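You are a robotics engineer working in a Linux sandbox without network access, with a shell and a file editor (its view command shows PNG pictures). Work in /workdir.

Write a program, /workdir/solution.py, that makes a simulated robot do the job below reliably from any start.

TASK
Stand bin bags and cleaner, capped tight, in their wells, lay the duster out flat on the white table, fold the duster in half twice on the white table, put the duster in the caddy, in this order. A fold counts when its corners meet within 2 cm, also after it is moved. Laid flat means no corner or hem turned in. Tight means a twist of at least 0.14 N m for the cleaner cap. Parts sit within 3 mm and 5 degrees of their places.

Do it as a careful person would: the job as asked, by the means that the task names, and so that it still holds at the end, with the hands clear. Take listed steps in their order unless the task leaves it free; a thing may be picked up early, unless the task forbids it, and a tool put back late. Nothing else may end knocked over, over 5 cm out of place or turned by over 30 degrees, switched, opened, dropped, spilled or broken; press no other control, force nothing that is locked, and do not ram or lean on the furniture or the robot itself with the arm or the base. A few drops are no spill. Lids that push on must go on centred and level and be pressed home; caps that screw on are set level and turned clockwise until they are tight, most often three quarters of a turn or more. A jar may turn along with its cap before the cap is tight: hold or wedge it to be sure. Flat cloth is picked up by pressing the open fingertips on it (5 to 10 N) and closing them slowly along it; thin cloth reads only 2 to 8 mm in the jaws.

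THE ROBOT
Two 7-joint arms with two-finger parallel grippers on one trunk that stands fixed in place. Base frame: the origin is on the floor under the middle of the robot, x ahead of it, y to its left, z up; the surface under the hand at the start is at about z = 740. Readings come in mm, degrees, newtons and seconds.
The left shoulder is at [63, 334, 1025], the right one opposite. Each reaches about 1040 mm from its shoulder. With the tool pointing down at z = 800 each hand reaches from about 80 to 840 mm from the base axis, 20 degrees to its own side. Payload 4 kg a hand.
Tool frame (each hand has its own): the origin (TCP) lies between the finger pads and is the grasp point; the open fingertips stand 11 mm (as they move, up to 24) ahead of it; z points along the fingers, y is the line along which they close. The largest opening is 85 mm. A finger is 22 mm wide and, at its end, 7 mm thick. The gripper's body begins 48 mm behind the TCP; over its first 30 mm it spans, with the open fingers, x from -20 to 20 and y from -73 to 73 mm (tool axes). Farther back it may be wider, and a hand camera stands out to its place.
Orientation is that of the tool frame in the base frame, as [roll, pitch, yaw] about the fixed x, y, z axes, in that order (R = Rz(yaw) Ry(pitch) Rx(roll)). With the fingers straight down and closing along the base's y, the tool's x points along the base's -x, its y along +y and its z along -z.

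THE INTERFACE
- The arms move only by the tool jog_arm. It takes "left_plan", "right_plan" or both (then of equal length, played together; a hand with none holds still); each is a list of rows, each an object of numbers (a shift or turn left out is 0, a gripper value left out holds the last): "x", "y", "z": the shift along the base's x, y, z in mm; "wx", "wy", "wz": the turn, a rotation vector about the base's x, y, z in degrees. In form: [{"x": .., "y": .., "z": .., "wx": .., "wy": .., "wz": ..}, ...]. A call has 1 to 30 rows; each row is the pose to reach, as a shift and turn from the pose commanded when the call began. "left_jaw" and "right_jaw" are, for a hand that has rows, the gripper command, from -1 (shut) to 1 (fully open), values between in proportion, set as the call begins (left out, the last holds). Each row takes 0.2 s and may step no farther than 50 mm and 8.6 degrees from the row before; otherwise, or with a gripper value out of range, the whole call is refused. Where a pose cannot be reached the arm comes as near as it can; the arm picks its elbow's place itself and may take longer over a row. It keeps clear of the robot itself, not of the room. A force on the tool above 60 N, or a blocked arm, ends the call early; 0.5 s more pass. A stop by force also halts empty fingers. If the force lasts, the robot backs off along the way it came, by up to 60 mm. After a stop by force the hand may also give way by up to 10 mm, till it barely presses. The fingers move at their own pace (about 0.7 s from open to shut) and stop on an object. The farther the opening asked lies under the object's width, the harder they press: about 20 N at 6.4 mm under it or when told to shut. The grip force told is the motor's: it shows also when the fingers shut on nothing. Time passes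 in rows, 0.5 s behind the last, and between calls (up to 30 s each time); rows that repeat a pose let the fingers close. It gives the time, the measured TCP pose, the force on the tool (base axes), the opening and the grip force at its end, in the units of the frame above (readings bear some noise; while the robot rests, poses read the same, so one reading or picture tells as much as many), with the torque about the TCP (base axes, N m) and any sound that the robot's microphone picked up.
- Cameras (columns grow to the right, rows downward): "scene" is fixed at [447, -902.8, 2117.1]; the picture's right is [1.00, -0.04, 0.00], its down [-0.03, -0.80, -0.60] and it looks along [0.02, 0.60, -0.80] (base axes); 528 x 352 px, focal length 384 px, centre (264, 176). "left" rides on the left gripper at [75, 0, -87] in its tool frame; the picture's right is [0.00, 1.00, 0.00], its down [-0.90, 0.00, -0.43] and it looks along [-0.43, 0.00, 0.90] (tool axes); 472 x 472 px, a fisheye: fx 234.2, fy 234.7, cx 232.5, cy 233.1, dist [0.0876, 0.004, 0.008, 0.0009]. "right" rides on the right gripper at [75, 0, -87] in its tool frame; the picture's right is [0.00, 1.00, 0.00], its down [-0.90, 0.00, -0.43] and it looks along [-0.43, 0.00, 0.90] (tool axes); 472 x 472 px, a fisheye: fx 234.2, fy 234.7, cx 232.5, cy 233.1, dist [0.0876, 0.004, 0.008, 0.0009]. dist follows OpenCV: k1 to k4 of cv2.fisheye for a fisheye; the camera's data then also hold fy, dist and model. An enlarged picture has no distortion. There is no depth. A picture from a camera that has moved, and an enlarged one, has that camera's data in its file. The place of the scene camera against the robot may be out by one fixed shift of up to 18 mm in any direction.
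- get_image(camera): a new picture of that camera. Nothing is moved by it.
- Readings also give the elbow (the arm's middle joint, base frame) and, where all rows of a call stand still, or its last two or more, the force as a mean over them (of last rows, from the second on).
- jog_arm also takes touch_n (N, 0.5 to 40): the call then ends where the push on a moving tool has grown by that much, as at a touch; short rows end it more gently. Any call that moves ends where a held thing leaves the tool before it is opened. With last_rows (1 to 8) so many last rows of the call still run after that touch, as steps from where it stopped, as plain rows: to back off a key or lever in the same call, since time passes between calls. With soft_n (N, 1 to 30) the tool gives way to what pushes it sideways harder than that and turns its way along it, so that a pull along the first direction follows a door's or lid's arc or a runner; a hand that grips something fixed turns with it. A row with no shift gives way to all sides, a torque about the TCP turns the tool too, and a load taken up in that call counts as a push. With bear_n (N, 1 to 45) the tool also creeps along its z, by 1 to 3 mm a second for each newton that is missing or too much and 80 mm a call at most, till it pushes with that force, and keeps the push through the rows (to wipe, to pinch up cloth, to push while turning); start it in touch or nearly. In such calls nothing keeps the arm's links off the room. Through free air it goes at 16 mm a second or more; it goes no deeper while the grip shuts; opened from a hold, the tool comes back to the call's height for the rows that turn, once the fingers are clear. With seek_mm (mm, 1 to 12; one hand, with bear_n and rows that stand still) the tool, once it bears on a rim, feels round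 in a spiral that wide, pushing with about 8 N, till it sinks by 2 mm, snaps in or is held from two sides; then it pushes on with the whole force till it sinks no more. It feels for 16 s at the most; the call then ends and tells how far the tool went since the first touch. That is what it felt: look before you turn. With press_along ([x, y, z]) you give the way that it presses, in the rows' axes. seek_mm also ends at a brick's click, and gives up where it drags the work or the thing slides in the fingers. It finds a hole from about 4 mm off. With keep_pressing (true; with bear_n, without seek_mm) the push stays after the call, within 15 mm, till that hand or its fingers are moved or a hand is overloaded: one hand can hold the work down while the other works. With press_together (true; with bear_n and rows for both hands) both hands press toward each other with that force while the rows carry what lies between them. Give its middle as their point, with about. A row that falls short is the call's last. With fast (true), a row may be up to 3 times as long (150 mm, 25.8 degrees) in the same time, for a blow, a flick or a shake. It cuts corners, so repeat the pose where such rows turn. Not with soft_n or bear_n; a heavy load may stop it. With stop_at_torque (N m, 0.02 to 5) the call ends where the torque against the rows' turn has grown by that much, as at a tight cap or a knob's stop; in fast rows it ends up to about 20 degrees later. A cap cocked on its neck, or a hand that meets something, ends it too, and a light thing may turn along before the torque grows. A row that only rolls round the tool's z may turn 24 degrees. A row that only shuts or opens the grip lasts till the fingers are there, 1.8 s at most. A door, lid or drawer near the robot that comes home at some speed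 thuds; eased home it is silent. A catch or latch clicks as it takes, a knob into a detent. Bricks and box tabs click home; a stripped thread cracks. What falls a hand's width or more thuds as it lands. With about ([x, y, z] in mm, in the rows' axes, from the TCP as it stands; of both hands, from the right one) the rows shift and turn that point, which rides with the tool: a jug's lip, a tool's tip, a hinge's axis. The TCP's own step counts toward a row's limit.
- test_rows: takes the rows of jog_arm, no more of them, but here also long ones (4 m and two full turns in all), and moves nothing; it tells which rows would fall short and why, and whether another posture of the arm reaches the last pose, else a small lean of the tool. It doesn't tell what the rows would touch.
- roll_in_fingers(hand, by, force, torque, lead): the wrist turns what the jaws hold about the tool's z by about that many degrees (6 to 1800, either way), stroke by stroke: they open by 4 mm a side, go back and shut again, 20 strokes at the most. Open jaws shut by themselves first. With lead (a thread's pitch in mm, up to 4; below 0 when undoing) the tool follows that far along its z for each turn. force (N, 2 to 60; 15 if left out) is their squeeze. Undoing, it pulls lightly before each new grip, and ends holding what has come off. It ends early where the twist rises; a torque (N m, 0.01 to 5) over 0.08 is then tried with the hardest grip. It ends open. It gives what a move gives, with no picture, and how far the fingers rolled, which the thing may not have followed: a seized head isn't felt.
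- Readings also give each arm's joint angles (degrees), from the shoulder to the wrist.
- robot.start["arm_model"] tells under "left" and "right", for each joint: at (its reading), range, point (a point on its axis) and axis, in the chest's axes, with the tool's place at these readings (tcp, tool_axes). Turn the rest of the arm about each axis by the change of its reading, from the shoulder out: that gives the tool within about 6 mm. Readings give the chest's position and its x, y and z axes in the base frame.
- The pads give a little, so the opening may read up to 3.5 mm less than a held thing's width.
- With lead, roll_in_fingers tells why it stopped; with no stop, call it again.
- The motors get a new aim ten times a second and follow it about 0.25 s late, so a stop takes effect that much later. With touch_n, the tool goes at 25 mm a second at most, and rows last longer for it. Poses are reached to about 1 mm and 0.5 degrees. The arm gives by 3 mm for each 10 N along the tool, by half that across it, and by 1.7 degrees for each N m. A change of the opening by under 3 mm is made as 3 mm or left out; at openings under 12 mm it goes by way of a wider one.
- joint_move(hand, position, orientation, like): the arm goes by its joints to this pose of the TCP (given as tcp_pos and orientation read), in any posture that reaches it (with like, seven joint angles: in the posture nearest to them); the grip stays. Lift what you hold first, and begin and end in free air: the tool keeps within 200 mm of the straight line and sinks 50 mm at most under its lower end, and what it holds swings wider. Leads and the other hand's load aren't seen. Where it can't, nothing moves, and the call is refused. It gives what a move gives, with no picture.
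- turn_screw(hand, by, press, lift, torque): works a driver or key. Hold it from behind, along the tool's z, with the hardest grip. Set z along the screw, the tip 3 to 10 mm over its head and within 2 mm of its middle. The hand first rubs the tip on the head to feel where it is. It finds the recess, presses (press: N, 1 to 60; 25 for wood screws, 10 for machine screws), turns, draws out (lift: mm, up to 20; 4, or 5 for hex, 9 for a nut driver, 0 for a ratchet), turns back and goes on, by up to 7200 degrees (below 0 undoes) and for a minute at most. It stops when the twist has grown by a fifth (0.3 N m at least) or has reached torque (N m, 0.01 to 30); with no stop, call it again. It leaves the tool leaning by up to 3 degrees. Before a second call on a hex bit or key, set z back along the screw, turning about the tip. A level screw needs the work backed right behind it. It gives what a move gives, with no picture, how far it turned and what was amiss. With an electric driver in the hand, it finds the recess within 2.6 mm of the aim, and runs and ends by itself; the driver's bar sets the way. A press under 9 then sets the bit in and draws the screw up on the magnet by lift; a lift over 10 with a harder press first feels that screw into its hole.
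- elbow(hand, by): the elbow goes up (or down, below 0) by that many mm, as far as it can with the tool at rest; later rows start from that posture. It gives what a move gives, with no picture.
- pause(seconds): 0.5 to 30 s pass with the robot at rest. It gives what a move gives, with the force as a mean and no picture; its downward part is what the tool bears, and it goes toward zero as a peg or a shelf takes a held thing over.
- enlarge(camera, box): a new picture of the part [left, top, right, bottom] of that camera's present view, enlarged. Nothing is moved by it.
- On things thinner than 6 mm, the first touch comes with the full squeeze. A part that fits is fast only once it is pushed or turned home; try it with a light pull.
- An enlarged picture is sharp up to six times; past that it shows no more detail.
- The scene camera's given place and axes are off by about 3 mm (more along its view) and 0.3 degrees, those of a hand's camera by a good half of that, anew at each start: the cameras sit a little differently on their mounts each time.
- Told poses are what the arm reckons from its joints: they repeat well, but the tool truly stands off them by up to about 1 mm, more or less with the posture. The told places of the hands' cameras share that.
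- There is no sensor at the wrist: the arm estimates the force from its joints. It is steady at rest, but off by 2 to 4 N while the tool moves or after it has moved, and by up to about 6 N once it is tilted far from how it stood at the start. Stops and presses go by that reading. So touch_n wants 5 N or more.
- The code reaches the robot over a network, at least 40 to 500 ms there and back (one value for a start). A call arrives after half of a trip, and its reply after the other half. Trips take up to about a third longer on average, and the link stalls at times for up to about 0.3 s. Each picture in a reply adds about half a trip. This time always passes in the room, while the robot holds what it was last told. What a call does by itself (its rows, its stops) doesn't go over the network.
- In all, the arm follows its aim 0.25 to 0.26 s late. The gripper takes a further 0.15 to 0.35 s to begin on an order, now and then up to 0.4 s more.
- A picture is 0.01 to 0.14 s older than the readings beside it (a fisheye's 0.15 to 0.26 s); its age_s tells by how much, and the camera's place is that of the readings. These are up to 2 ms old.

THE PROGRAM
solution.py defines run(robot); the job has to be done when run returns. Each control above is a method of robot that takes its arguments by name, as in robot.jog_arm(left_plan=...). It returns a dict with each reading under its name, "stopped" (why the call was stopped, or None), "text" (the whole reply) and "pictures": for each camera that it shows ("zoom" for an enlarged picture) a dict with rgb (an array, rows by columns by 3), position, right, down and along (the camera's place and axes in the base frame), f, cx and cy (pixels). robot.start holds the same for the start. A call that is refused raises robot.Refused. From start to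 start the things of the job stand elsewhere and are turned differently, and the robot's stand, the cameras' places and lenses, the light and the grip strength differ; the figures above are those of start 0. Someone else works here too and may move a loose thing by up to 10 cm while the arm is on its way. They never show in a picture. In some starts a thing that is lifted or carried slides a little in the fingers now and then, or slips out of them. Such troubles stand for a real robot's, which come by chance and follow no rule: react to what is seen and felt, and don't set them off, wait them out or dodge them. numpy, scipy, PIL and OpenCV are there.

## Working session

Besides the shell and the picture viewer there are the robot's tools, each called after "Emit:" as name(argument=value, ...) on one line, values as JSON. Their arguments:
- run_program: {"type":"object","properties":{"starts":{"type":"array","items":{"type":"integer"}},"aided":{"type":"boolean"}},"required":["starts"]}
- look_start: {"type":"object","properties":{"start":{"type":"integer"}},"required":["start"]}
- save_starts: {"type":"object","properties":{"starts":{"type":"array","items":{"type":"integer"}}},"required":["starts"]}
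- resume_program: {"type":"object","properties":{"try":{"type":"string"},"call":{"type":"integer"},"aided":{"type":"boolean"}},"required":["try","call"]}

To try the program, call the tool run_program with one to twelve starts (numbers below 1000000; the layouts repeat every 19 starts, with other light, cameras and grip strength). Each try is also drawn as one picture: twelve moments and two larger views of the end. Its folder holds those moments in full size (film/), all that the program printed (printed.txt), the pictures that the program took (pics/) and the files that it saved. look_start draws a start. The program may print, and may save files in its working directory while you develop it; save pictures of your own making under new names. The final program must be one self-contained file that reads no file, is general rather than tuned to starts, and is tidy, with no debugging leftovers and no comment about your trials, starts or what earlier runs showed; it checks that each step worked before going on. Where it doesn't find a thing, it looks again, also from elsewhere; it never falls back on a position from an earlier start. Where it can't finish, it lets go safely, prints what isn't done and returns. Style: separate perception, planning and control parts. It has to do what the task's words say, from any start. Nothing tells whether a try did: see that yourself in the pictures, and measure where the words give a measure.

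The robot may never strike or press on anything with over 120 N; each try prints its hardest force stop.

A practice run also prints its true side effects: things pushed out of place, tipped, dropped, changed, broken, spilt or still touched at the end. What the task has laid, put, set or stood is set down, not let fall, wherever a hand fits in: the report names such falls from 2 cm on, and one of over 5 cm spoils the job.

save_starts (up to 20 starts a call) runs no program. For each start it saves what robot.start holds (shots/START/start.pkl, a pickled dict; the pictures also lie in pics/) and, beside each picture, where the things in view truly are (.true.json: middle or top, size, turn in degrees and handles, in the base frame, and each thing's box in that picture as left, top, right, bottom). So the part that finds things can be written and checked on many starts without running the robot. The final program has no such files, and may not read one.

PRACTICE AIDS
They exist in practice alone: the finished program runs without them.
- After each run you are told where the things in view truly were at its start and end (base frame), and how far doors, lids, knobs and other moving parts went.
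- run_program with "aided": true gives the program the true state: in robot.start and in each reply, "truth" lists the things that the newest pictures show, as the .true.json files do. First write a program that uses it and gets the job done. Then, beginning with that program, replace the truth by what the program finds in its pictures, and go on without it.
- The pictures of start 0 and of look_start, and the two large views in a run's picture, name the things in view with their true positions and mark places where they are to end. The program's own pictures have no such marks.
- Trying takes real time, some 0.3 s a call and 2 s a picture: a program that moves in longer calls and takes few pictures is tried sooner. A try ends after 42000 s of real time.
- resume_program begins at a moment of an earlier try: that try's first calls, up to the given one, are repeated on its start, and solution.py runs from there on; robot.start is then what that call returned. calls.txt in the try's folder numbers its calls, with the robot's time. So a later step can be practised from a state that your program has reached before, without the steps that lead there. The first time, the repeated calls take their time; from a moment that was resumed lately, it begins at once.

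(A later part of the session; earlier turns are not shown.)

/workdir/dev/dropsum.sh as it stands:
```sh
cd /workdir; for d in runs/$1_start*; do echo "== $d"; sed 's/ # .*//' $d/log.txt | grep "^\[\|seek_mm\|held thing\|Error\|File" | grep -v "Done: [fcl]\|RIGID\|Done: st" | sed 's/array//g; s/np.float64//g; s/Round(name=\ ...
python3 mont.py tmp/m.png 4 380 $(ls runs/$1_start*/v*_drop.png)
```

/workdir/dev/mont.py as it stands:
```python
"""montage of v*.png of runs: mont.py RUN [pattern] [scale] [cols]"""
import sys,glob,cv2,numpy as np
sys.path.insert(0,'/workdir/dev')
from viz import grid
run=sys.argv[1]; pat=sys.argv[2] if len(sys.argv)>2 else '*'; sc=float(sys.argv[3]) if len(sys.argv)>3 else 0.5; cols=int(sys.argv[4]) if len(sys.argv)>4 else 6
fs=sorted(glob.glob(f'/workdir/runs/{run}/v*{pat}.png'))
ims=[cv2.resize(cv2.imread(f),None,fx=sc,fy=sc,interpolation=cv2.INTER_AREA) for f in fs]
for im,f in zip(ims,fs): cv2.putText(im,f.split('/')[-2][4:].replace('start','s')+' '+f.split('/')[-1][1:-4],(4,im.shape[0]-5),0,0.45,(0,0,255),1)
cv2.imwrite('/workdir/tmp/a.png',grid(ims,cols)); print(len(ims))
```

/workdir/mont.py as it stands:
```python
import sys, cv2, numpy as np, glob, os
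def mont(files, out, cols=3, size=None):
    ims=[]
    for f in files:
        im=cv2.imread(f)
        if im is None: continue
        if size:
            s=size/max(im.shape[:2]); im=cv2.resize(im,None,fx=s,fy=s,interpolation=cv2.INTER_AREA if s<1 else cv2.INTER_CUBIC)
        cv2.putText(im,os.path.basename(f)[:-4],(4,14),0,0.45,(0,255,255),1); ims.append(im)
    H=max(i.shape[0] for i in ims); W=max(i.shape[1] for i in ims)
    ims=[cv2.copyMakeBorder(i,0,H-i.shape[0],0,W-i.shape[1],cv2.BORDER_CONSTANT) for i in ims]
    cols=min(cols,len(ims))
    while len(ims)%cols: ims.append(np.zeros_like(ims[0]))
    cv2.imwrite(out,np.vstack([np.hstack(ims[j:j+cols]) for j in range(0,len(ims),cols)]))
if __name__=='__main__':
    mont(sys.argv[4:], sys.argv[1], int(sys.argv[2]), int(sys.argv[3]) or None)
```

Emit:
run_program(starts=[1322,1325,1340,1341,1342,1343,1346,1347,1348,1349,1350,1351], aided=true)

```text
start 1322: the program ran to its end; ended at 541 s after 327 calls; force stops 1, the hardest at 60 N; side effects: none; picture: runs/096_start1322/film.png
truly, at the start (base frame, mm): cleaner bottle middle [415.0, -430.0, 810.0], turned -95.0 degrees; bin bag roll middle [433.0, -127.0, 800.0], turned -112.0 degrees; cleaner cap middle [438.0, -348.0, 750.0], turned -4.0 degrees; duster middle [609.0, 323.0, 760.0], its own corners [[480.0, 370.0, 750.0], [571.0, 235.0, 746.0], [595.0, 259.0, 793.0], [688.0, 455.0, 743.0]], 34% lying open; white table top [640.0, -10.0, 740.0], turned -90.0 degrees; caddy top [620.0, -280.0, 744.0], turned -90.0 degrees; caddy middle [620.0, -320.0, 762.0], turned -90.0 degrees
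truly, at the end (base frame, mm): cleaner bottle middle [671.0, -433.0, 814.0], turned 91.0 degrees; bin bag roll middle [565.0, -433.0, 804.0], turned 128.0 degrees; cleaner cap middle [671.0, -433.0, 881.0], turned -62.0 degrees; duster middle [609.0, 323.0, 760.0], its own corners [[480.0, 370.0, 750.0], [571.0, 235.0, 746.0], [595.0, 259.0, 793.0], [688.0, 455.0, 743.0]], 34% lying open; white table top [640.0, -10.0, 740.0], turned -90.0 degrees; caddy top [620.0, -280.0, 744.0], turned -90.0 degrees; caddy middle [620.0, -320.0, 762.0], turned -90.0 degrees

start 1325: the program ran to its end; ended at 387 s after 239 calls; force stops 0; side effects: none; picture: runs/096_start1325/film.png
truly, at the start (base frame, mm): cleaner bottle middle [392.0, -381.0, 810.0], turned 66.0 degrees; bin bag roll middle [424.0, -174.0, 800.0], turned -152.0 degrees; cleaner cap middle [429.0, -498.0, 750.0], turned -145.0 degrees; duster middle [524.0, 255.0, 761.0], its own corners [[417.0, 196.0, 764.0], [533.0, 168.0, 749.0], [546.0, 228.0, 775.0], [533.0, 406.0, 743.0]], 32% lying open; white table top [640.0, -10.0, 740.0], turned -90.0 degrees; caddy top [620.0, -280.0, 744.0], turned -90.0 degrees; caddy middle [620.0, -320.0, 762.0], turned -90.0 degrees
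truly, at the end (base frame, mm): cleaner bottle middle [670.0, -433.0, 814.0], turned -57.0 degrees; bin bag roll middle [565.0, -432.0, 804.0], turned 87.0 degrees; cleaner cap middle [670.0, -433.0, 881.0], turned -179.0 degrees; duster middle [524.0, 255.0, 761.0], its own corners [[417.0, 196.0, 764.0], [533.0, 168.0, 749.0], [546.0, 228.0, 775.0], [533.0, 406.0, 743.0]], 32% lying open; white table top [640.0, -10.0, 740.0], turned -90.0 degrees; caddy top [620.0, -280.0, 744.0], turned -90.0 degrees; caddy middle [620.0, -320.0, 762.0], turned -90.0 degrees

start 1340: the program ran to its end; ended at 357 s after 194 calls; force stops 0; side effects: none; picture: runs/096_start1340/film.png
truly, at the start (base frame, mm): cleaner bottle middle [284.0, -452.0, 810.0], turned 132.0 degrees; bin bag roll middle [322.0, -329.0, 800.0], turned 83.0 degrees; cleaner cap middle [278.0, -383.0, 750.0], turned -91.0 degrees; duster middle [409.0, 298.0, 760.0], its own corners [[290.0, 342.0, 756.0], [389.0, 195.0, 745.0], [408.0, 231.0, 793.0], [471.0, 434.0, 743.0]], 33% lying open; white table top [490.0, -60.0, 740.0], turned -90.0 degrees; caddy top [470.0, -330.0, 744.0], turned -90.0 degrees; caddy middle [470.0, -370.0, 762.0], turned -90.0 degrees
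truly, at the end (base frame, mm): cleaner bottle middle [520.0, -481.0, 814.0], turned 12.0 degrees; bin bag roll middle [416.0, -482.0, 804.0], turned -7.0 degrees; cleaner cap middle [520.0, -481.0, 881.0], turned -111.0 degrees; duster middle [409.0, 298.0, 760.0], its own corners [[290.0, 342.0, 756.0], [389.0, 195.0, 745.0], [408.0, 231.0, 793.0], [471.0, 434.0, 743.0]], 33% lying open; white table top [490.0, -60.0, 740.0], turned -90.0 degrees; caddy top [470.0, -330.0, 744.0], turned -90.0 degrees; caddy middle [470.0, -370.0, 762.0], turned -90.0 degrees; door lever middle [822.0, 662.0, 1021.0], turned to -0.0 degrees (shut 0.0, open 40.0)
truly, parts that move: door lever turns from 0 (shut) to 40 (open) degrees: -0 at the start, -0 to -0 on the way, -0 at the end

start 1341: the program ran to its end; ended at 362 s after 186 calls; force stops 0; side effects: none; picture: runs/096_start1341/film.png
truly, at the start (base frame, mm): cleaner bottle middle [415.0, -430.0, 810.0], turned -95.0 degrees; bin bag roll middle [433.0, -127.0, 800.0], turned -112.0 degrees; cleaner cap middle [438.0, -348.0, 750.0], turned -4.0 degrees; duster middle [609.0, 323.0, 760.0], its own corners [[480.0, 370.0, 750.0], [571.0, 235.0, 746.0], [595.0, 259.0, 793.0], [688.0, 455.0, 743.0]], 34% lying open; white table top [640.0, -10.0, 740.0], turned -90.0 degrees; caddy top [620.0, -280.0, 744.0], turned -90.0 degrees; caddy middle [620.0, -320.0, 762.0], turned -90.0 degrees
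truly, at the end (base frame, mm): cleaner bottle middle [670.0, -432.0, 814.0], turned 140.0 degrees; bin bag roll middle [565.0, -432.0, 804.0], turned 127.0 degrees; cleaner cap middle [670.0, -432.0, 881.0], turned -59.0 degrees; duster middle [609.0, 323.0, 760.0], its own corners [[480.0, 370.0, 750.0], [571.0, 235.0, 746.0], [595.0, 259.0, 793.0], [688.0, 455.0, 743.0]], 34% lying open; white table top [640.0, -10.0, 740.0], turned -90.0 degrees; caddy top [620.0, -280.0, 744.0], turned -90.0 degrees; caddy middle [620.0, -320.0, 762.0], turned -90.0 degrees

start 1342: the program ran to its end; ended at 344 s after 189 calls; force stops 0; side effects: none; picture: runs/096_start1342/film.png
truly, at the start (base frame, mm): cleaner bottle middle [398.0, -344.0, 810.0], turned -108.0 degrees; bin bag roll middle [400.0, -181.0, 800.0], turned -63.0 degrees; cleaner cap middle [348.0, -14.0, 750.0], turned -37.0 degrees; duster middle [588.0, 366.0, 760.0], its own corners [[500.0, 450.0, 756.0], [539.0, 275.0, 745.0], [567.0, 303.0, 794.0], [682.0, 480.0, 743.0]], 34% lying open; white table top [590.0, 90.0, 740.0], turned -90.0 degrees; caddy top [570.0, -180.0, 744.0], turned -90.0 degrees; caddy middle [570.0, -220.0, 762.0], turned -90.0 degrees
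truly, at the end (base frame, mm): cleaner bottle middle [619.0, -332.0, 814.0], turned 116.0 degrees; bin bag roll middle [515.0, -332.0, 804.0], turned 178.0 degrees; cleaner cap middle [619.0, -332.0, 881.0], turned -148.0 degrees; duster middle [588.0, 366.0, 760.0], its own corners [[500.0, 450.0, 756.0], [539.0, 275.0, 745.0], [567.0, 303.0, 794.0], [682.0, 480.0, 743.0]], 34% lying open; white table top [590.0, 90.0, 740.0], turned -90.0 degrees; caddy top [570.0, -180.0, 744.0], turned -90.0 degrees; caddy middle [570.0, -220.0, 762.0], turned -90.0 degrees; rag middle [520.0, -679.0, 752.0], its own corners [[475.0, -614.0, 743.0], [470.0, -626.0, 749.0], [448.0, -631.0, 743.0], [462.0, -619.0, 758.0]], 31% lying open; order thirteen bag middle [710.0, -650.0, 868.0], turned -87.0 degrees

start 1343: the program ran to its end; ended at 740 s after 381 calls; force stops 0; side effects: none; picture: runs/096_start1343/film.png
truly, at the start (base frame, mm): cleaner bottle middle [380.0, -536.0, 810.0], turned -110.0 degrees; bin bag roll middle [403.0, -364.0, 800.0], turned -36.0 degrees; cleaner cap middle [392.0, -240.0, 750.0], turned 41.0 degrees; duster middle [546.0, 266.0, 760.0], its own corners [[432.0, 217.0, 758.0], [543.0, 176.0, 748.0], [565.0, 231.0, 774.0], [572.0, 414.0, 743.0]], 32% lying open; white table top [590.0, -60.0, 740.0], turned -90.0 degrees; caddy top [570.0, -330.0, 744.0], turned -90.0 degrees; caddy middle [570.0, -370.0, 762.0], turned -90.0 degrees
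truly, at the end (base frame, mm): cleaner bottle middle [620.0, -483.0, 814.0], turned 125.0 degrees; bin bag roll middle [516.0, -483.0, 804.0], turned 165.0 degrees; cleaner cap middle [620.0, -483.0, 881.0], turned -136.0 degrees; duster middle [546.0, 266.0, 760.0], its own corners [[432.0, 217.0, 758.0], [543.0, 176.0, 748.0], [565.0, 231.0, 774.0], [572.0, 414.0, 743.0]], 32% lying open; white table top [590.0, -60.0, 740.0], turned -90.0 degrees; caddy top [570.0, -330.0, 744.0], turned -90.0 degrees; caddy middle [570.0, -370.0, 762.0], turned -90.0 degrees

start 1346: the program ran to its end; ended at 569 s after 266 calls; force stops 0; side effects: none; picture: runs/096_start1346/film.png
truly, at the start (base frame, mm): cleaner bottle middle [455.0, -404.0, 810.0], turned 114.0 degrees; bin bag roll middle [440.0, -482.0, 800.0], turned -100.0 degrees; cleaner cap middle [469.0, -298.0, 750.0], turned 47.0 degrees; duster middle [671.0, 268.0, 761.0], its own corners [[555.0, 311.0, 751.0], [660.0, 168.0, 745.0], [661.0, 194.0, 791.0], [730.0, 407.0, 743.0]], 32% lying open; white table top [690.0, -10.0, 740.0], turned -90.0 degrees; caddy top [670.0, -280.0, 744.0], turned -90.0 degrees; caddy middle [670.0, -320.0, 762.0], turned -90.0 degrees
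truly, at the end (base frame, mm): cleaner bottle middle [720.0, -432.0, 814.0], turned -6.0 degrees; bin bag roll middle [616.0, -431.0, 804.0], turned -5.0 degrees; cleaner cap middle [720.0, -432.0, 881.0], turned 11.0 degrees; duster middle [671.0, 268.0, 761.0], its own corners [[555.0, 311.0, 751.0], [660.0, 168.0, 745.0], [661.0, 194.0, 791.0], [730.0, 407.0, 743.0]], 32% lying open; white table top [690.0, -10.0, 740.0], turned -90.0 degrees; caddy top [670.0, -280.0, 744.0], turned -90.0 degrees; caddy middle [670.0, -320.0, 762.0], turned -90.0 degrees

start 1347: the program ran to its end; ended at 348 s after 219 calls; force stops 0; side effects: none; picture: runs/096_start1347/film.png
truly, at the start (base frame, mm): cleaner bottle middle [335.0, -302.0, 810.0], turned 12.0 degrees; bin bag roll middle [339.0, -447.0, 800.0], turned 56.0 degrees; cleaner cap middle [339.0, -373.0, 750.0], turned -52.0 degrees; duster middle [461.0, 337.0, 761.0], its own corners [[360.0, 269.0, 757.0], [476.0, 253.0, 748.0], [480.0, 304.0, 792.0], [456.0, 489.0, 743.0]], 31% lying open; white table top [540.0, 40.0, 740.0], turned -90.0 degrees; caddy top [520.0, -230.0, 744.0], turned -90.0 degrees; caddy middle [520.0, -270.0, 762.0], turned -90.0 degrees
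truly, at the end (base frame, mm): cleaner bottle middle [570.0, -382.0, 814.0], turned -128.0 degrees; bin bag roll middle [465.0, -383.0, 804.0], turned -4.0 degrees; cleaner cap middle [570.0, -382.0, 881.0], turned -39.0 degrees; duster middle [461.0, 337.0, 761.0], its own corners [[360.0, 269.0, 757.0], [476.0, 253.0, 748.0], [480.0, 304.0, 792.0], [456.0, 489.0, 743.0]], 31% lying open; white table top [540.0, 40.0, 740.0], turned -90.0 degrees; caddy top [520.0, -230.0, 744.0], turned -90.0 degrees; caddy middle [520.0, -270.0, 762.0], turned -90.0 degrees; order thirteen bag middle [660.0, -700.0, 868.0], turned -87.0 degrees; rag middle [470.0, -729.0, 752.0], its own corners [[425.0, -664.0, 743.0], [420.0, -675.0, 749.0], [398.0, -680.0, 743.0], [412.0, -669.0, 758.0]], 31% lying open

start 1348: the program ran to its end; ended at 411 s after 238 calls; force stops 0; side effects: none; picture: runs/096_start1348/film.png
truly, at the start (base frame, mm): cleaner bottle middle [392.0, -294.0, 810.0], turned 120.0 degrees; bin bag roll middle [402.0, -70.0, 800.0], turned -179.0 degrees; cleaner cap middle [363.0, -468.0, 750.0], turned -158.0 degrees; duster middle [605.0, 329.0, 758.0], its own corners [[485.0, 289.0, 763.0], [594.0, 242.0, 748.0], [757.0, 299.0, 753.0], [633.0, 481.0, 743.0]], 39% lying open; white table top [590.0, 40.0, 740.0], turned -90.0 degrees; caddy top [570.0, -230.0, 744.0], turned -90.0 degrees; caddy middle [570.0, -270.0, 762.0], turned -90.0 degrees
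truly, at the end (base frame, mm): cleaner bottle middle [620.0, -382.0, 814.0], turned -18.0 degrees; bin bag roll middle [515.0, -382.0, 804.0], turned -118.0 degrees; cleaner cap middle [620.0, -382.0, 881.0], turned 180.0 degrees; duster middle [605.0, 329.0, 758.0], its own corners [[485.0, 289.0, 763.0], [594.0, 242.0, 748.0], [757.0, 299.0, 753.0], [633.0, 481.0, 743.0]], 39% lying open; white table top [590.0, 40.0, 740.0], turned -90.0 degrees; caddy top [570.0, -230.0, 744.0], turned -90.0 degrees; caddy middle [570.0, -270.0, 762.0], turned -90.0 degrees

start 1349: the program ran to its end; ended at 508 s after 274 calls; force stops 0; side effects: none; picture: runs/096_start1349/film.png
truly, at the start (base frame, mm): cleaner bottle middle [416.0, -391.0, 810.0], turned 164.0 degrees; bin bag roll middle [462.0, -20.0, 800.0], turned -177.0 degrees; cleaner cap middle [428.0, -115.0, 750.0], turned 123.0 degrees; duster middle [631.0, 436.0, 761.0], its own corners [[515.0, 394.0, 761.0], [624.0, 346.0, 748.0], [640.0, 396.0, 794.0], [670.0, 582.0, 743.0]], 31% lying open; white table top [640.0, 90.0, 740.0], turned -90.0 degrees; caddy top [620.0, -180.0, 744.0], turned -90.0 degrees; caddy middle [620.0, -220.0, 762.0], turned -90.0 degrees
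truly, at the end (base frame, mm): cleaner bottle middle [671.0, -332.0, 814.0], turned 25.0 degrees; bin bag roll middle [566.0, -332.0, 804.0], turned 49.0 degrees; cleaner cap middle [671.0, -332.0, 881.0], turned -103.0 degrees; duster middle [631.0, 436.0, 761.0], its own corners [[515.0, 394.0, 761.0], [624.0, 346.0, 748.0], [640.0, 396.0, 794.0], [670.0, 582.0, 743.0]], 31% lying open; white table top [640.0, 90.0, 740.0], turned -90.0 degrees; caddy top [620.0, -180.0, 744.0], turned -90.0 degrees; caddy middle [620.0, -220.0, 762.0], turned -90.0 degrees; rag middle [570.0, -679.0, 752.0], its own corners [[525.0, -614.0, 743.0], [520.0, -625.0, 749.0], [498.0, -630.0, 743.0], [512.0, -619.0, 758.0]], 31% lying open

start 1350: the program ran to its end; ended at 449 s after 240 calls; force stops 0; side effects: none; picture: runs/096_start1350/film.png
truly, at the start (base frame, mm): cleaner bottle middle [336.0, -506.0, 810.0], turned 162.0 degrees; bin bag roll middle [316.0, -121.0, 800.0], turned 118.0 degrees; cleaner cap middle [328.0, -226.0, 750.0], turned -66.0 degrees; duster middle [457.0, 269.0, 761.0], its own corners [[342.0, 227.0, 769.0], [453.0, 182.0, 748.0], [472.0, 230.0, 788.0], [485.0, 421.0, 743.0]], 31% lying open; white table top [540.0, -60.0, 740.0], turned -90.0 degrees; caddy top [520.0, -330.0, 744.0], turned -90.0 degrees; caddy middle [520.0, -370.0, 762.0], turned -90.0 degrees
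truly, at the end (base frame, mm): cleaner bottle middle [565.0, -484.0, 814.0], turned 40.0 degrees; bin bag roll middle [460.0, -484.0, 804.0], turned 179.0 degrees; cleaner cap middle [565.0, -484.0, 881.0], turned -118.0 degrees; duster middle [457.0, 269.0, 761.0], its own corners [[342.0, 227.0, 769.0], [453.0, 182.0, 748.0], [472.0, 230.0, 788.0], [485.0, 421.0, 743.0]], 31% lying open; white table top [540.0, -60.0, 740.0], turned -90.0 degrees; caddy top [516.0, -332.0, 744.0], turned -90.0 degrees; caddy middle [516.0, -372.0, 762.0], turned -90.0 degrees

start 1351: the program ran to its end; ended at 351 s after 221 calls; force stops 0; side effects: none; picture: runs/096_start1351/film.png
truly, at the start (base frame, mm): cleaner bottle middle [352.0, -329.0, 810.0], turned -67.0 degrees; bin bag roll middle [316.0, -453.0, 800.0], turned 58.0 degrees; cleaner cap middle [359.0, -180.0, 750.0], turned 40.0 degrees; duster middle [439.0, 295.0, 760.0], its own corners [[356.0, 382.0, 752.0], [387.0, 206.0, 746.0], [418.0, 232.0, 792.0], [533.0, 409.0, 743.0]], 34% lying open; white table top [540.0, 40.0, 740.0], turned -90.0 degrees; caddy top [520.0, -230.0, 744.0], turned -90.0 degrees; caddy middle [520.0, -270.0, 762.0], turned -90.0 degrees
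truly, at the end (base frame, mm): cleaner bottle middle [569.0, -382.0, 814.0], turned 157.0 degrees; bin bag roll middle [464.0, -383.0, 804.0], turned -1.0 degrees; cleaner cap middle [569.0, -382.0, 881.0], turned 53.0 degrees; duster middle [439.0, 295.0, 760.0], its own corners [[356.0, 382.0, 752.0], [387.0, 206.0, 746.0], [418.0, 232.0, 792.0], [533.0, 409.0, 743.0]], 34% lying open; white table top [540.0, 40.0, 740.0], turned -90.0 degrees; caddy top [520.0, -230.0, 744.0], turned -90.0 degrees; caddy middle [520.0, -270.0, 762.0], turned -90.0 degrees; order thirteen bag middle [660.0, -700.0, 868.0], turned -87.0 degrees; rag middle [470.0, -729.0, 752.0], its own corners [[425.0, -664.0, 743.0], [420.0, -675.0, 749.0], [398.0, -680.0, 743.0], [412.0, -669.0, 758.0]], 31% lying open
```

```bash
cd /workdir && ls && sh dev/dropsum.sh 096 2>&1 | head -150
```

```text
dev
mont.py
pics
runs
shots
solution.py
src
start0
tmp
== runs/096_start1322
[28 t=51 r=42] RIMS cleaner bottle [ 413. -435.  880.] [1.8 4.5 0. ] 0.64
[66 t=113 r=98] Trouble: the cleaner bottle has slid in the fingers.
[83 t=139 r=121] Trouble: the fingers did not close on the cleaner cap.
[86 t=144 r=125] RIMS cleaner cap [ 438. -348.  761.] [ -2.4 -12.9   0. ] 0.0
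[88 t=147 r=129] RIMS cleaner cap [ 438. -348.  761.] [-20.  -14.2   0. ] 0.0
[113 t=179 r=161] RIMS cleaner bottle [444. -77. 880.] [-24.6  -1.4   0. ] 0.21
[115 t=182 r=164] RIMS cleaner bottle [444. -77. 880.] [  5.8 -22.5   0. ] 0.3
[115 t=182 r=164] Trouble: the bottle is not where it was set down.
[138 t=210 r=192] RIMS cleaner bottle [ 449. -108.  880.] [0.7 0.  0. ] 0.72
[162 t=248 r=219] RIMS cleaner bottle [500. -21. 880.] [ 0.8 -0.5  0. ] 0.65
[166 t=259 r=229] RIMS cleaner bottle [501. -21. 880.] [-0.4 -0.1  0. ] 0.58
[173 t=269 r=238] RIMS cleaner bottle [500. -22. 880.] [ 0.5 -0.3  0. ] 0.52
    c247 t=404.0 jog_arm  |r n=19 p=[570.0,-156.7,955.3] !! heard: thud | stops so far: 1, the hardest at 60 N | stopped in row 9 (right hand): the held thing left the to
[248 t=406 r=374] Trouble: the capped cleaner is not between the fingers.
[263 t=420 r=387] RIMS capped cleaner [551. -15. 887.] [ 0.7 -2.8  0. ] 0.46
[265 t=423 r=389] RIMS capped cleaner [551. -15. 887.] [-6.6 10.8  0. ] 0.0
[267 t=426 r=391] RIMS capped cleaner [533.  21. 887.] [-0.4  1.9  0. ] 0.37
[269 t=428 r=393] RIMS capped cleaner [533.  21. 887.] [  4.8 -12.1   0. ] 0.0
[271 t=433 r=398] sees_lying ('capped cleaner', ([542., -18., 765.]), True, (([540.25, -19.25, 765.  ]), ([-0.05233596,  0.99862953,  0.        ])))
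[280 t=456 r=412] sees_lying ('capped cleaner', ([430., -21., 765.]), True, (([426.625, -21.125, 765.   ]), ([-0.01745241,  0.9998477 ,  0.        ])))
[325 t=538 r=474] Done: see that bin bags and cleaner still stand in their wells.
== runs/096_start1325
[66 t=113 r=102] Trouble: the cleaner bottle has slid in the fingers.
    c67 t=114.5 jog_arm  |r n=4 p=[444.0,-79.6,960.1] !! stopped in row 4 (right hand): the held thing left the tool; the commanded pose is now the measured one
[69 t=118 r=108] Trouble: the cleaner bottle is not between the fingers.
[83 t=132 r=126] RIMS cleaner bottle [ 439. -112.  880.] [0.  1.2 0. ] 0.7
    c107 t=169.3 jog_arm  |r n=23 p=[432.5,-326.6,813.7] !! stopped in row 10 (right hand): the held thing left the tool; the commanded pose is now the measured one
[108 t=171 r=155] Trouble: the cleaner cap is not between the fingers.
[132 t=201 r=181] RIMS cleaner bottle [443. -82. 880.] [ 0.6 -0.   0. ] 0.54
[136 t=212 r=191] RIMS cleaner bottle [444. -82. 880.] [-0.3  0.   0. ] 0.54
[141 t=220 r=199] RIMS cleaner bottle [443. -82. 880.] [-0.2 -0.6  0. ] 0.53
[237 t=384 r=365] Done: see that bin bags and cleaner still stand in their wells.
== runs/096_start1340
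[82 t=145 r=129] RIMS cleaner bottle [ 400. -129.  880.] [-0.2 -0.3  0. ] 0.62
[86 t=157 r=144] RIMS cleaner bottle [ 399. -129.  880.] [-0.   0.2  0. ] 0.62
[93 t=167 r=157] RIMS cleaner bottle [ 399. -129.  880.] [ 0.7 -0.4  0. ] 0.55
    c100 t=187.6 jog_arm bear_n=10 seek_mm=6 |r n=2 p=[400.1,-133.1,900.1] !! the right tool went since the first touch: [0.1, -4.2, -8.5] | stopped in row 2 (right hand)
[192 t=353 r=351] Done: see that bin bags and cleaner still stand in their wells.
== runs/096_start1341
[82 t=154 r=137] RIMS cleaner bottle [444. -79. 880.] [0.3 0.1 0. ] 0.55
[86 t=166 r=148] RIMS cleaner bottle [445. -79. 880.] [0.  0.1 0. ] 0.58
[93 t=177 r=159] RIMS cleaner bottle [445. -79. 880.] [ 0.8 -0.4  0. ] 0.54
[184 t=357 r=339] Done: see that bin bags and cleaner still stand in their wells.
== runs/096_start1342
[80 t=144 r=129] RIMS cleaner bottle [470.  61. 880.] [0.1 0.1 0. ] 0.63
[84 t=156 r=141] RIMS cleaner bottle [470.  61. 880.] [ 0.1 -0.1  0. ] 0.61
[91 t=166 r=151] RIMS cleaner bottle [470.  61. 880.] [-1.1 -0.5  0. ] 0.54
[187 t=340 r=327] Done: see that bin bags and cleaner still stand in their wells.
== runs/096_start1343
    c49 t=108.6 jog_arm bear_n=10 seek_mm=6 |r n=2 p=[520.4,-486.9,879.5] !! the right tool went since the first touch: [4.7, -3.5, -2.0]
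[51 t=112 r=106] Trouble: the bin bag roll did not go down into the small well.
[62 t=130 r=125] RIMS bin bag roll [ 519. -599.  860.] [  4.9 -22.5   0. ] 0.0
[64 t=133 r=128] RIMS bin bag roll [ 519. -599.  860.] [ -7.4 -23.6   0. ] 0.27
[78 t=149 r=145] RIMS bin bag roll [381. -66. 860.] [-22.5   9.1   0. ] 0.22
[80 t=152 r=147] RIMS bin bag roll [381. -66. 860.] [ -6.8 -12.3   0. ] 0.22
[82 t=156 r=150] RIMS bin bag roll [333. -87. 860.] [-15.8   4.1   0. ] 0.2
[84 t=158 r=152] RIMS bin bag roll [333. -87. 860.] [-20.3   3.6   0. ] 0.24
[86 t=163 r=155] RIMS bin bag roll [ 522. -591.  860.] [  4.  -24.2   0. ] 0.0
[88 t=166 r=157] RIMS bin bag roll [ 522. -591.  860.] [ -8.6 -22.6   0. ] 0.0
[90 t=173 r=166] sees_lying ('bin bag roll', ([ 516., -588.,  758.]), True, (([ 517.5, -590. ,  758. ]), ([ 0.01745241, -0.9998477 ,  0.        ])))
[99 t=199 r=184] sees_lying ('bin bag roll', ([ 380., -190.,  758.]), True, (([ 366.5       , -185.74996948,  758.        ]), ([-0.12186934, -0.99254615,  0.        ])))
    c155 t=312.1 jog_arm  |r n=17 p=[403.9,-175.3,907.0] !! stopped in row 14 (right hand): the held thing left the tool; the commanded pose is now the measured one
[156 t=314 r=267] Trouble: the cleaner cap is not between the fingers.
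[159 t=320 r=271] RIMS cleaner bottle [ 410. -101.  880.] [-0.1  0.3  0. ] 0.66
[219 t=451 r=360] Trouble: the fingers did not close on the cleaner cap.
[222 t=456 r=363] RIMS cleaner cap [ 381. -433.  761.] [ -3. -15.   0.] 0.0
[224 t=460 r=366] RIMS cleaner cap [ 381. -433.  761.] [-17.2 -13.    0. ] 0.0
[247 t=495 r=393] RIMS cleaner bottle [ 400. -131.  880.] [0.7 0.3 0. ] 0.56
[251 t=508 r=404] RIMS cleaner bottle [ 401. -131.  880.] [-0.   0.1  0. ] 0.59
[258 t=519 r=415] RIMS cleaner bottle [ 401. -131.  880.] [-1.4 -1.5  0. ] 0.5
    c332 t=669.1 jog_arm  |r n=19 p=[442.2,-185.0,951.7] !! stopped in row 5 (right hand): the held thing left the tool; the commanded pose is now the measured one
[333 t=671 r=570] Trouble: the capped cleaner is not between the fingers.
[379 t=737 r=629] Done: see that bin bags and cleaner still stand in their wells.
== runs/096_start1346
[42 t=95 r=76] DROP bin bag roll 0.94 tilt 6 at [ 614. -357.  903.] gap 0.0
[45 t=98 r=79] Trouble: the bin bag roll is not between the fingers.
[60 t=121 r=102] RIMS bin bag roll [435.  -7. 860.] [-18.7   7.2   0. ] 0.0
[62 t=124 r=105] RIMS bin bag roll [435.  -7. 860.] [-20.3   8.4   0. ] 0.0
[64 t=128 r=109] RIMS bin bag roll [ 534. -349.  860.] [ 1.6 -1.6  0. ] 0.0
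[66 t=132 r=112] RIMS bin bag roll [ 534. -349.  860.] [ 1.1 -2.   0. ] 0.0
[68 t=136 r=115] RIMS bin bag roll [438. -37. 860.] [-18.2   4.6   0. ] 0.0
[70 t=139 r=118] RIMS bin bag roll [438. -37. 860.] [-20.5   4.4   0. ] 0.0
[72 t=148 r=130] sees_lying ('bin bag roll', ([ 510., -370.,  758.]), True, (([ 511.5, -368. ,  758. ]), ([-0.22495105, -0.97437006,  0.        ])))
[81 t=177 r=150] sees_lying ('bin bag roll', ([482., -20., 758.]), True, (([485.66666667, -28.75      , 758.        ]), ([-1.596594e-16, -1.000000e+00,  0.000000e+00])))
[134 t=296 r=234] Trouble: the fingers did not close on the cleaner cap.
[137 t=302 r=238] RIMS cleaner cap [ 469. -298.  761.] [-4.5 -5.9  0. ] 0.0
[139 t=306 r=241] RIMS cleaner cap [ 469. -298.  761.] [-23.7  -7.5   0. ] 0.0
[162 t=344 r=270] RIMS cleaner bottle [492. -79. 880.] [-0.3  0.3  0. ] 0.59
[166 t=356 r=282] RIMS cleaner bottle [492. -78. 880.] [ 0.1 -0.3  0. ] 0.6
[172 t=367 r=294] RIMS cleaner bottle [492. -79. 880.] [ 0.6 -0.   0. ] 0.54
[264 t=564 r=490] Done: see that bin bags and cleaner still stand in their wells.
== runs/096_start1347
[82 t=132 r=116] DROP cleaner cap 0.45 tilt 11 at [ 364. -248.  814.] gap 45.0
[85 t=134 r=118] Trouble: the cleaner cap is not between the fingers.
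[111 t=165 r=153] RIMS cleaner bottle [400. -31. 880.] [0.2 0.2 0. ] 0.58
[115 t=176 r=164] RIMS cleaner bottle [400. -31. 880.] [-0.   0.3  0. ] 0.57
[122 t=185 r=174] RIMS cleaner bottle [400. -30. 880.] [-1.2 -0.6  0. ] 0.55
[217 t=345 r=342] Done: see that bin bags and cleaner still stand in their wells.
== runs/096_start1348
[42 t=80 r=65] DROP bin bag roll 0.91 tilt 11 at [ 506. -294.  903.] gap 0.0
[45 t=82 r=67] Trouble: the bin bag roll is not between the fingers.
    c67 t=112.9 jog_arm  |r n=17 p=[513.1,-309.8,903.4] !! stopped in row 17 (right hand): the held thing left the tool; the commanded pose is now the measured one
[68 t=114 r=98] Trouble: the bin bag roll is not between the fingers.
[130 t=212 r=188] RIMS cleaner bottle [400. -31. 880.] [0.6 0.1 0. ] 0.55
[134 t=223 r=198] RIMS cleaner bottle [401. -31. 880.] [-0.2 -0.2  0. ] 0.53
[141 t=233 r=207] RIMS cleaner bottle [401. -31. 880.] [0.2 0.  0. ] 0.55
[236 t=407 r=388] Done: see that bin bags and cleaner still stand in their wells.
== runs/096_start1349
[82 t=142 r=122] DROP cleaner cap 0.55 tilt 11 at [433. -71. 830.] gap 78.0
[85 t=144 r=124] Trouble: the cleaner cap is not between the fingers.
[100 t=161 r=145] RIMS cleaner cap [ 466. -187.  761.] [  6.9 -10.1   0. ] 0.41
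[102 t=164 r=148] RIMS cleaner cap [ 473. -197.  761.] [ 0.8 -0.7  0. ] 0.4
[104 t=167 r=151] RIMS cleaner cap [ 473. -197.  761.] [ 0.5 -0.2  0. ] 0.4
[106 t=171 r=154] RIMS cleaner cap [ 473. -197.  761.] [ 0.7 -1.   0. ] 0.39
[108 t=176 r=159] sees_lying ('cleaner cap', ([ 472., -196.,  757.]), True, (([ 469.68421053, -197.63157895,  757.        ]), ([-0.97029573,  0.2419219 ,  0.        ])))
[117 t=197 r=175] sees_lying ('cleaner cap', ([ 432., -281.,  757.]), True, (([ 419.70588235, -281.86764706,  757.        ]), ([0.0348995 , 0.99939083, 0.        ])))
[161 t=303 r=257] RIMS cleaner bottle [442.  30. 880.] [ 0.9 -0.2  0. ] 0.55
[165 t=314 r=267] RIMS cleaner bottle [443.  30. 880.] [0.1 0.1 0. ] 0.56
[172 t=324 r=277] RIMS cleaner bottle [444.  30. 880.] [ 0.4 -0.2  0. ] 0.49
[174 t=327 r=281] RIMS cleaner bottle [444.  30. 880.] [ 0.1 -0.3  0. ] 0.43
[176 t=330 r=284] RIMS cleaner bottle [444.  30. 880.] [ 0.4 -0.4  0. ] 0.65
[272 t=504 r=457] Done: see that bin bags and cleaner still stand in their wells.
== runs/096_start1350
[42 t=78 r=62] DROP bin bag roll 0.7 tilt 0 at [ 421. -323.  903.] gap 0.0
[45 t=80 r=65] Trouble: the bin bag roll is not between the fingers.
[60 t=96 r=84] RIMS bin bag roll [326. -62. 860.] [ -1.8 -23.3   0. ] 0.0
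[62 t=99 r=86] RIMS bin bag roll [326. -62. 860.] [ -8.7 -11.4   0. ] 0.0
[64 t=107 r=97] sees_lying ('bin bag roll', ([ 506., -320.,  758.]), True, (([ 500., -321.,  758.]), ([ 0.99939083, -0.0348995 ,  0.        ])))
[73 t=130 r=117] sees_lying ('bin bag roll', ([420., -70., 758.]), True, (([421.  , -79.25, 758.  ]), ([-1.596594e-16, -1.000000e+00,  0.000000e+00])))
    c98 t=198.8 jog_arm bear_n=10 seek_mm=6 |r n=2 p=[459.2,-479.0,862.1] !! the right tool went since the first touch: [-7.4, 2.9, -0.4]
[131 t=254 r=223] RIMS cleaner bottle [ 411. -113.  880.] [ 0.2 -0.1  0. ] 0.57
[135 t=265 r=232] RIMS cleaner bottle [ 411. -113.  880.] [0.4 0.2 0. ] 0.57
[142 t=275 r=242] RIMS cleaner bottle [ 411. -113.  880.] [0.4 0.  0. ] 0.56
[238 t=446 r=412] Done: see that bin bags and cleaner still stand in their wells.
== runs/096_start1351
[82 t=133 r=122] DROP cleaner cap 0.64 tilt 7 at [ 381. -132.  831.] gap 28.0
[85 t=134 r=125] Trouble: the cleaner cap is not between the fingers.
[111 t=165 r=156] RIMS cleaner bottle [400. -30. 880.] [-0.5 -0.   0. ] 0.55
[115 t=176 r=167] RIMS cleaner bottle [400. -30. 880.] [0.5 0.  0. ] 0.55
[122 t=185 r=177] RIMS cleaner bottle [400. -30. 880.] [ 0.1 -0.5  0. ] 0.55
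[219 t=348 r=346] Done: see that bin bags and cleaner still stand in their wells.
```

```bash
cd /workdir && wc -l src/*.py && cat src/j_job.py && cat tmp/trials.py && cat dev/job.py
```

```text
   144 src/a_geometry.py
   328 src/b_vision.py
   183 src/c_cloth_vision.py
   204 src/e_planning.py
   301 src/f_cloth_planning.py
   173 src/g_control.py
   469 src/h_things.py
   367 src/i_duster.py
    43 src/j_job.py
  2212 total


# ======================================================================
# The job
# ======================================================================

def look_round(rig, scene):
    for hand in HANDS:
        rig.unwind(hand, REST[hand])
    scene.locate_table()
    scene.locate_caddy()
    scene.calibrate_camera()
    scene.survey([ROLL, BOTTLE, CAP])


def look_back(stowing):
    stowing.check_well(ROLL, SMALL_WELL)
    stowing.check_well(CAPPED, LARGE_WELL)


def run(robot):
    rig = Rig(robot)
    scene = Scene(rig)
    stowing, folding = Stowing(rig, scene), Folding(rig, scene)
    steps = {
        "find the things": lambda: look_round(rig, scene),
        "stand the bin bags in their well": lambda: stowing.persist(stowing.stand_in_well, ROLL, SMALL_WELL),
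        "cap the cleaner tight": lambda: stowing.persist(stowing.cap_cleaner),
        "stand the cleaner in its well": lambda: stowing.persist(stowing.stand_in_well, CAPPED, LARGE_WELL),
        "lay the duster out, fold it twice and put it in the caddy": folding.fold_and_stow,
        "see that bin bags and cleaner still stand in their wells": lambda: look_back(stowing),
    }
    for done, (name, step) in enumerate(steps.items()):
        try:
            step()
        except Trouble as trouble:
            print(f"Stopped, since {trouble}. Not done: {'; '.join(list(steps)[done:])}.")
            break
        print(f"Done: {name}.")
    try:
        folding.hands.let_go()
    except Trouble as trouble:
        print(f"The hands are not clear, since {trouble}.")
exec(open('/workdir/dev/job.py').read())
if spy.no<1346: drops([None])
else: drops([ROLL,CAP],0.4,1.0,(0,12))
rig=Rig(spy)
ids=[0,1,2,3]
def set_ids():
    global ids
    o=order(truth()); ids=[o[1],o[2],o[3],o[0]]
def layers():
    C=truth()[ids]; return ' '.join(f'({c[0]-C[0,0]:.0f},{c[1]-C[0,1]:.0f},z{c[2]-740:.0f})' for c in C)+f' spread {spread(C)} top {spy.thing("duster")["top_z"]-740:.0f} c1 {C[0,:2].round()}'
def pairs():
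    C=truth()[ids]; f=lambda a,b:f'({a[0]-b[0]:.0f},{a[1]-b[1]:.0f},z{a[2]-740:.0f})'
    return 'left '+f(C[2],C[3])+' right '+f(C[1],C[0])+f' c4 {C[3,:2].round()} c1 {C[0,:2].round()}'
def looked(a,v):
    save('look',v); return f'area {v.area/DUSTER_SIDE**2:.2f} runs {[round(run_length(r)) for r in v.hem_runs()]} corners {len(v.corners)}'
trace(ClothHands,'look',looked)
trace(ClothHands,'pinch',lambda a,r:{h:(p.pin.round().tolist(),round(heading(p.inward)),round(p.yaw),p.stack.layers,rig.opening(h)) for h,p in a[0].items()})
trace(ClothHands,'carry'); trace(ClothHands,'release')
trace(Folding,'_spread',lambda a,r:f'span {a[0].span:.0f} side {a[0].side} turn {a[0].turn:.0f}'); trace(Folding,'_trail')
trace(ClothHands,'clamp',lambda a,r:(rig.opening('left') if r else 0,pairs() if a[1]<74 else layers()))
trace(Folding,'inspect',lambda a,r:fmt(r)+' || '+(pairs() if a[0]==2 else layers()))
trace(Folding,'smooth',lambda a,r:shear())
def snap(name,cam='scene',box=None):
    p=spy.enlarge(camera=cam,box=box)['pictures']['zoom'] if box else spy.get_image(camera=cam)['pictures'][cam]
    spy.show(name,np.ascontiguousarray(p['rgb'][...,::-1]))
def scene_zoom(name,point,half=45):
    c=Camera(spy.get_image(camera='scene')['pictures']['scene']); u,v=c.project(point)
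    snap(name,'scene',[int(u-half),int(v-half),int(u+half),int(v+half)])
def variant(options):
    import fcntl
    with open('/workdir/tmp/counter','r+') as f:
        fcntl.flock(f,fcntl.LOCK_EX); n=int(f.read() or 0); f.seek(0); f.write(str(n+1)); f.truncate()
    o=options[n%len(options)]; spy.say('VARIANT',o); return o
def rigid():
    for h in HANDS: rig.unwind(h,REST[h])
    sc.locate_table(); sc.locate_caddy(); sc.calibrate_camera(); sc.survey([ROLL,BOTTLE,CAP])
    st=Stowing(rig,sc); st.persist(st.stand_in_well,ROLL,SMALL_WELL); st.persist(st.cap_cleaner); st.persist(st.stand_in_well,CAPPED,LARGE_WELL)
    spy.say('RIGID',sc.table,sc.caddy,rig.camera_error)
def fmt(f): return f'FL {f.corner(1,1).round()} FR {f.corner(1,-1).round()} skew {f.skew:.1f} size {f.size.round()} area {f.view.area/DUSTER_SIDE**2:.3f}'
sc=Scene(rig)
def start1(centre):
    global fo,hands,ids
    sc.table=Table(vec(250,-662),vec(830,538)); sc.caddy=Caddy(vec(521,-371),vec(0,1),1.)
    fo=Folding(rig,sc); hands=fo.hands; hands.centre=vec(*centre); rig.stay(['left'],1); ids=[1,2,3,0]
def true_flat():
    C=truth()[:,:2]; m=C.mean(0); return np.array([min(C,key=lambda c:abs(wrap(heading(c-m)-a))) for a in (-135,-45,45,135)])
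def profile(name,target,half=95):
    hands.rest('left'); t=at_height(target,TABLE_Z+18)
    eye=t+vec(-150,0,105); pose=Pose(eye,90,vec(0,25)); pose=replace(pose,point=eye-pose.axes@CAMERA_ON_TOOL)
    pose=Pose(eye,180,vec(-5,20)); pose=replace(pose,point=eye-pose.axes@CAMERA_ON_TOOL)
    pose=Pose(eye+vec(0,0,25),360,vec(0,10)); pose=replace(pose,point=pose.point-pose.axes@CAMERA_ON_TOOL)
    rig.travel('right',pose,900,opening=85,hold=2); c=rig.close_up('right',t,(60,half))
    v,u=np.mgrid[-55:30:0.25,-half:half:0.25]; P=t+u[...,None]*vec(0,-1,0)+v[...,None]*vec(0,0,-1); px=c.project(P).astype(np.float32)
    im=cv2.remap(np.clip(c.rgb*1.8,0,255).astype(np.uint8)[...,::-1],px[...,0],px[...,1],cv2.INTER_CUBIC); spy.show(name,im); hands.rest('right')
def shear():
    c=true_flat(); d=unit(c[2]+c[3]-c[0]-c[1]); return f'pred a {(c[3]-c[2])@d:.0f} b {(c[0]-c[1])@d:.0f} diag {norm(c[2]-c[0]):.0f} {norm(c[3]-c[1]):.0f} sides {[round(norm(c[i]-c[i-1])) for i in range(4)]} top {spy.thing("duster")["top_z"]-740:.0f}'
def flat_done(a,r):
    set_ids(); return 'FLAT '+shear()
trace(Folding,'lay_flat',flat_done)
def full(tries=1):
    global fo,hands
    rigid(); fo=Folding(rig,sc); hands=fo.hands; fo.fold_and_stow(tries); spy.say('END',layers())
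def resume(run,centre):
    """take table, caddy and corner ids from an earlier log"""
    global fo,hands,ids
    log=open(f'/workdir/runs/{run}/log.txt').read()
    n=[float(a) for a in re.findall(r'-?\d+\.\d*(?:e-?\d+)?',re.search(r'RIGID(.*)',log).group(1))]
    sc.table=Table(vec(*n[:2]),vec(*n[2:4])); sc.caddy=Caddy(vec(*n[4:6]),vec(*n[6:8]),1.); rig.camera_error['right']=vec(*n[-3:])
    sc.standing={ROLL:at_height(sc.caddy.place(*WELL_PLACES[SMALL_WELL]),864),CAPPED:at_height(sc.caddy.place(*WELL_PLACES[LARGE_WELL]),891)}
    if 'FLAT' in log:
        o=order(np.array(json.loads(re.findall(r'# (\[\[.*?\]\])',log[:log.rindex('FLAT')])[-1]),float)); ids=[o[1],o[2],o[3],o[0]]
    fo=Folding(rig,sc); hands=fo.hands; hands.centre=vec(*centre) if centre is not None else sc.caddy.tray; rig.stay(['left'],1)
def can(hand,pose):
    r=spy._r.test_rows(**{hand+'_plan':[rig._row(rig.pose(hand),pose)]}); return r['text'].replace('\n',' ')[:150]
trace(Folding,'_fetch')
def whole(n=None):
    lay=Folding.lay_flat; count=[0]
    def limited(self):
        count[0]+=1
        if n and count[0]>n: raise Lost('enough')
        return lay(self)
    Folding.lay_flat=limited
    S.Rig=lambda r:rig; S.Scene=lambda r:sc; f=Folding.fold_and_stow
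    def g(self): spy.say('RIGID',sc.table,sc.caddy,rig.camera_error); f(self)
    Folding.fold_and_stow=g
    S.run(spy); spy.say('END',layers())
trace(Folding,'match_cameras',lambda a,r:rig.camera_error)
def rigid_only():
    rims=S.find_rims; low=[]
    def spied(c,thing,near,reach):
        r=rims(c,thing,near,reach)
        if r[1]<0.85: spy.say('RIMS',thing.name,near.round(),(r[0]-near).round(1),round(r[1],2))
        return r
    S.find_rims=spied
    def only(self):
        spy.say('RIGID',sc.table,sc.caddy,rig.camera_error); self.hands.centre=flat_middle(sc.table,sc.caddy)+vec(60,280); self.hands.look()
    Folding.fold_and_stow=only; S.Rig=lambda r:rig; S.Scene=lambda r:sc; S.run(spy)
trace(Scene,'measure_left_edge',lambda a,r:sc.table)
def cycles(n):
    """n times all the way into the tray, whatever the gaps"""
    def check(gap,limit,when):
        if when=='in the caddy': raise Trouble(f"the duster's corners lie about {gap:.0f} mm apart {when}")
        spy.say(f"The duster's corners meet within about {gap:.0f} mm {when}.")
    Folding.check_gap=staticmethod(check); whole(n)
def drops(which,lo=0.1,hi=1.0,tilt=(0,16),seed=0,skip=0):
    """rigid part with one thing let fall somewhere on its first carry"""
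    rng=np.random.default_rng(spy.no+seed); target=which[spy.no%len(which)]; left=[1+skip]
    go=Scene.go
    def t(self,pose,opening=None):
        if left[0]>1 and sc.load and sc.load.thing is target: left[0]-=1
        elif left[0] and sc.load and sc.load.thing is target:
            left[0]-=1; now=rig.pose('right'); way=low_way(now,pose,sc.load,sc.standing,sc.caddy); s=rng.uniform(lo,hi); way=way[:max(1,round(s*len(way)))]; mid=way[-1]
            d=direction(heading(pose.point-now.point)+rng.uniform(-70,70)); a=rng.uniform(*tilt)
            rig.move({'right':way+[replace(mid,lean=mid.lean-d*a)]},step=30)
            rig.stay(['right'],2,opening=85); rig.move({'right':rig.pose('right').shifted(z=30)}); rig.stay(['right'],3,opening=0)
            spy.say('DROP',target.name,round(s,2),'tilt',round(a),'at',mid.point.round(),'gap',sc.caddy.gap(mid.point).round())
            scene_zoom('drop',at_height(mid.point,760),40)
            return self.check_load()
        return go(self,pose,opening)
    Scene.go=t
    rims=S.find_rims
    def spied(c,thing,near,reach):
        r=rims(c,thing,near,reach)
        if r[1]<0.8: spy.say('RIMS',thing.name,near.round(),(r[0]-near).round(1),round(r[1],2))
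        return r
    S.find_rims=spied
    trace(Scene,'sees_lying',lambda a,r:(a[0].name,a[1].round(),r,sc.lying.get(a[0])))
    def only(self): spy.say('RIGID',sc.table,sc.caddy,rig.camera_error)
    Folding.fold_and_stow=only; S.Rig=lambda r:rig; S.Scene=lambda r:sc; S.run(spy)
```

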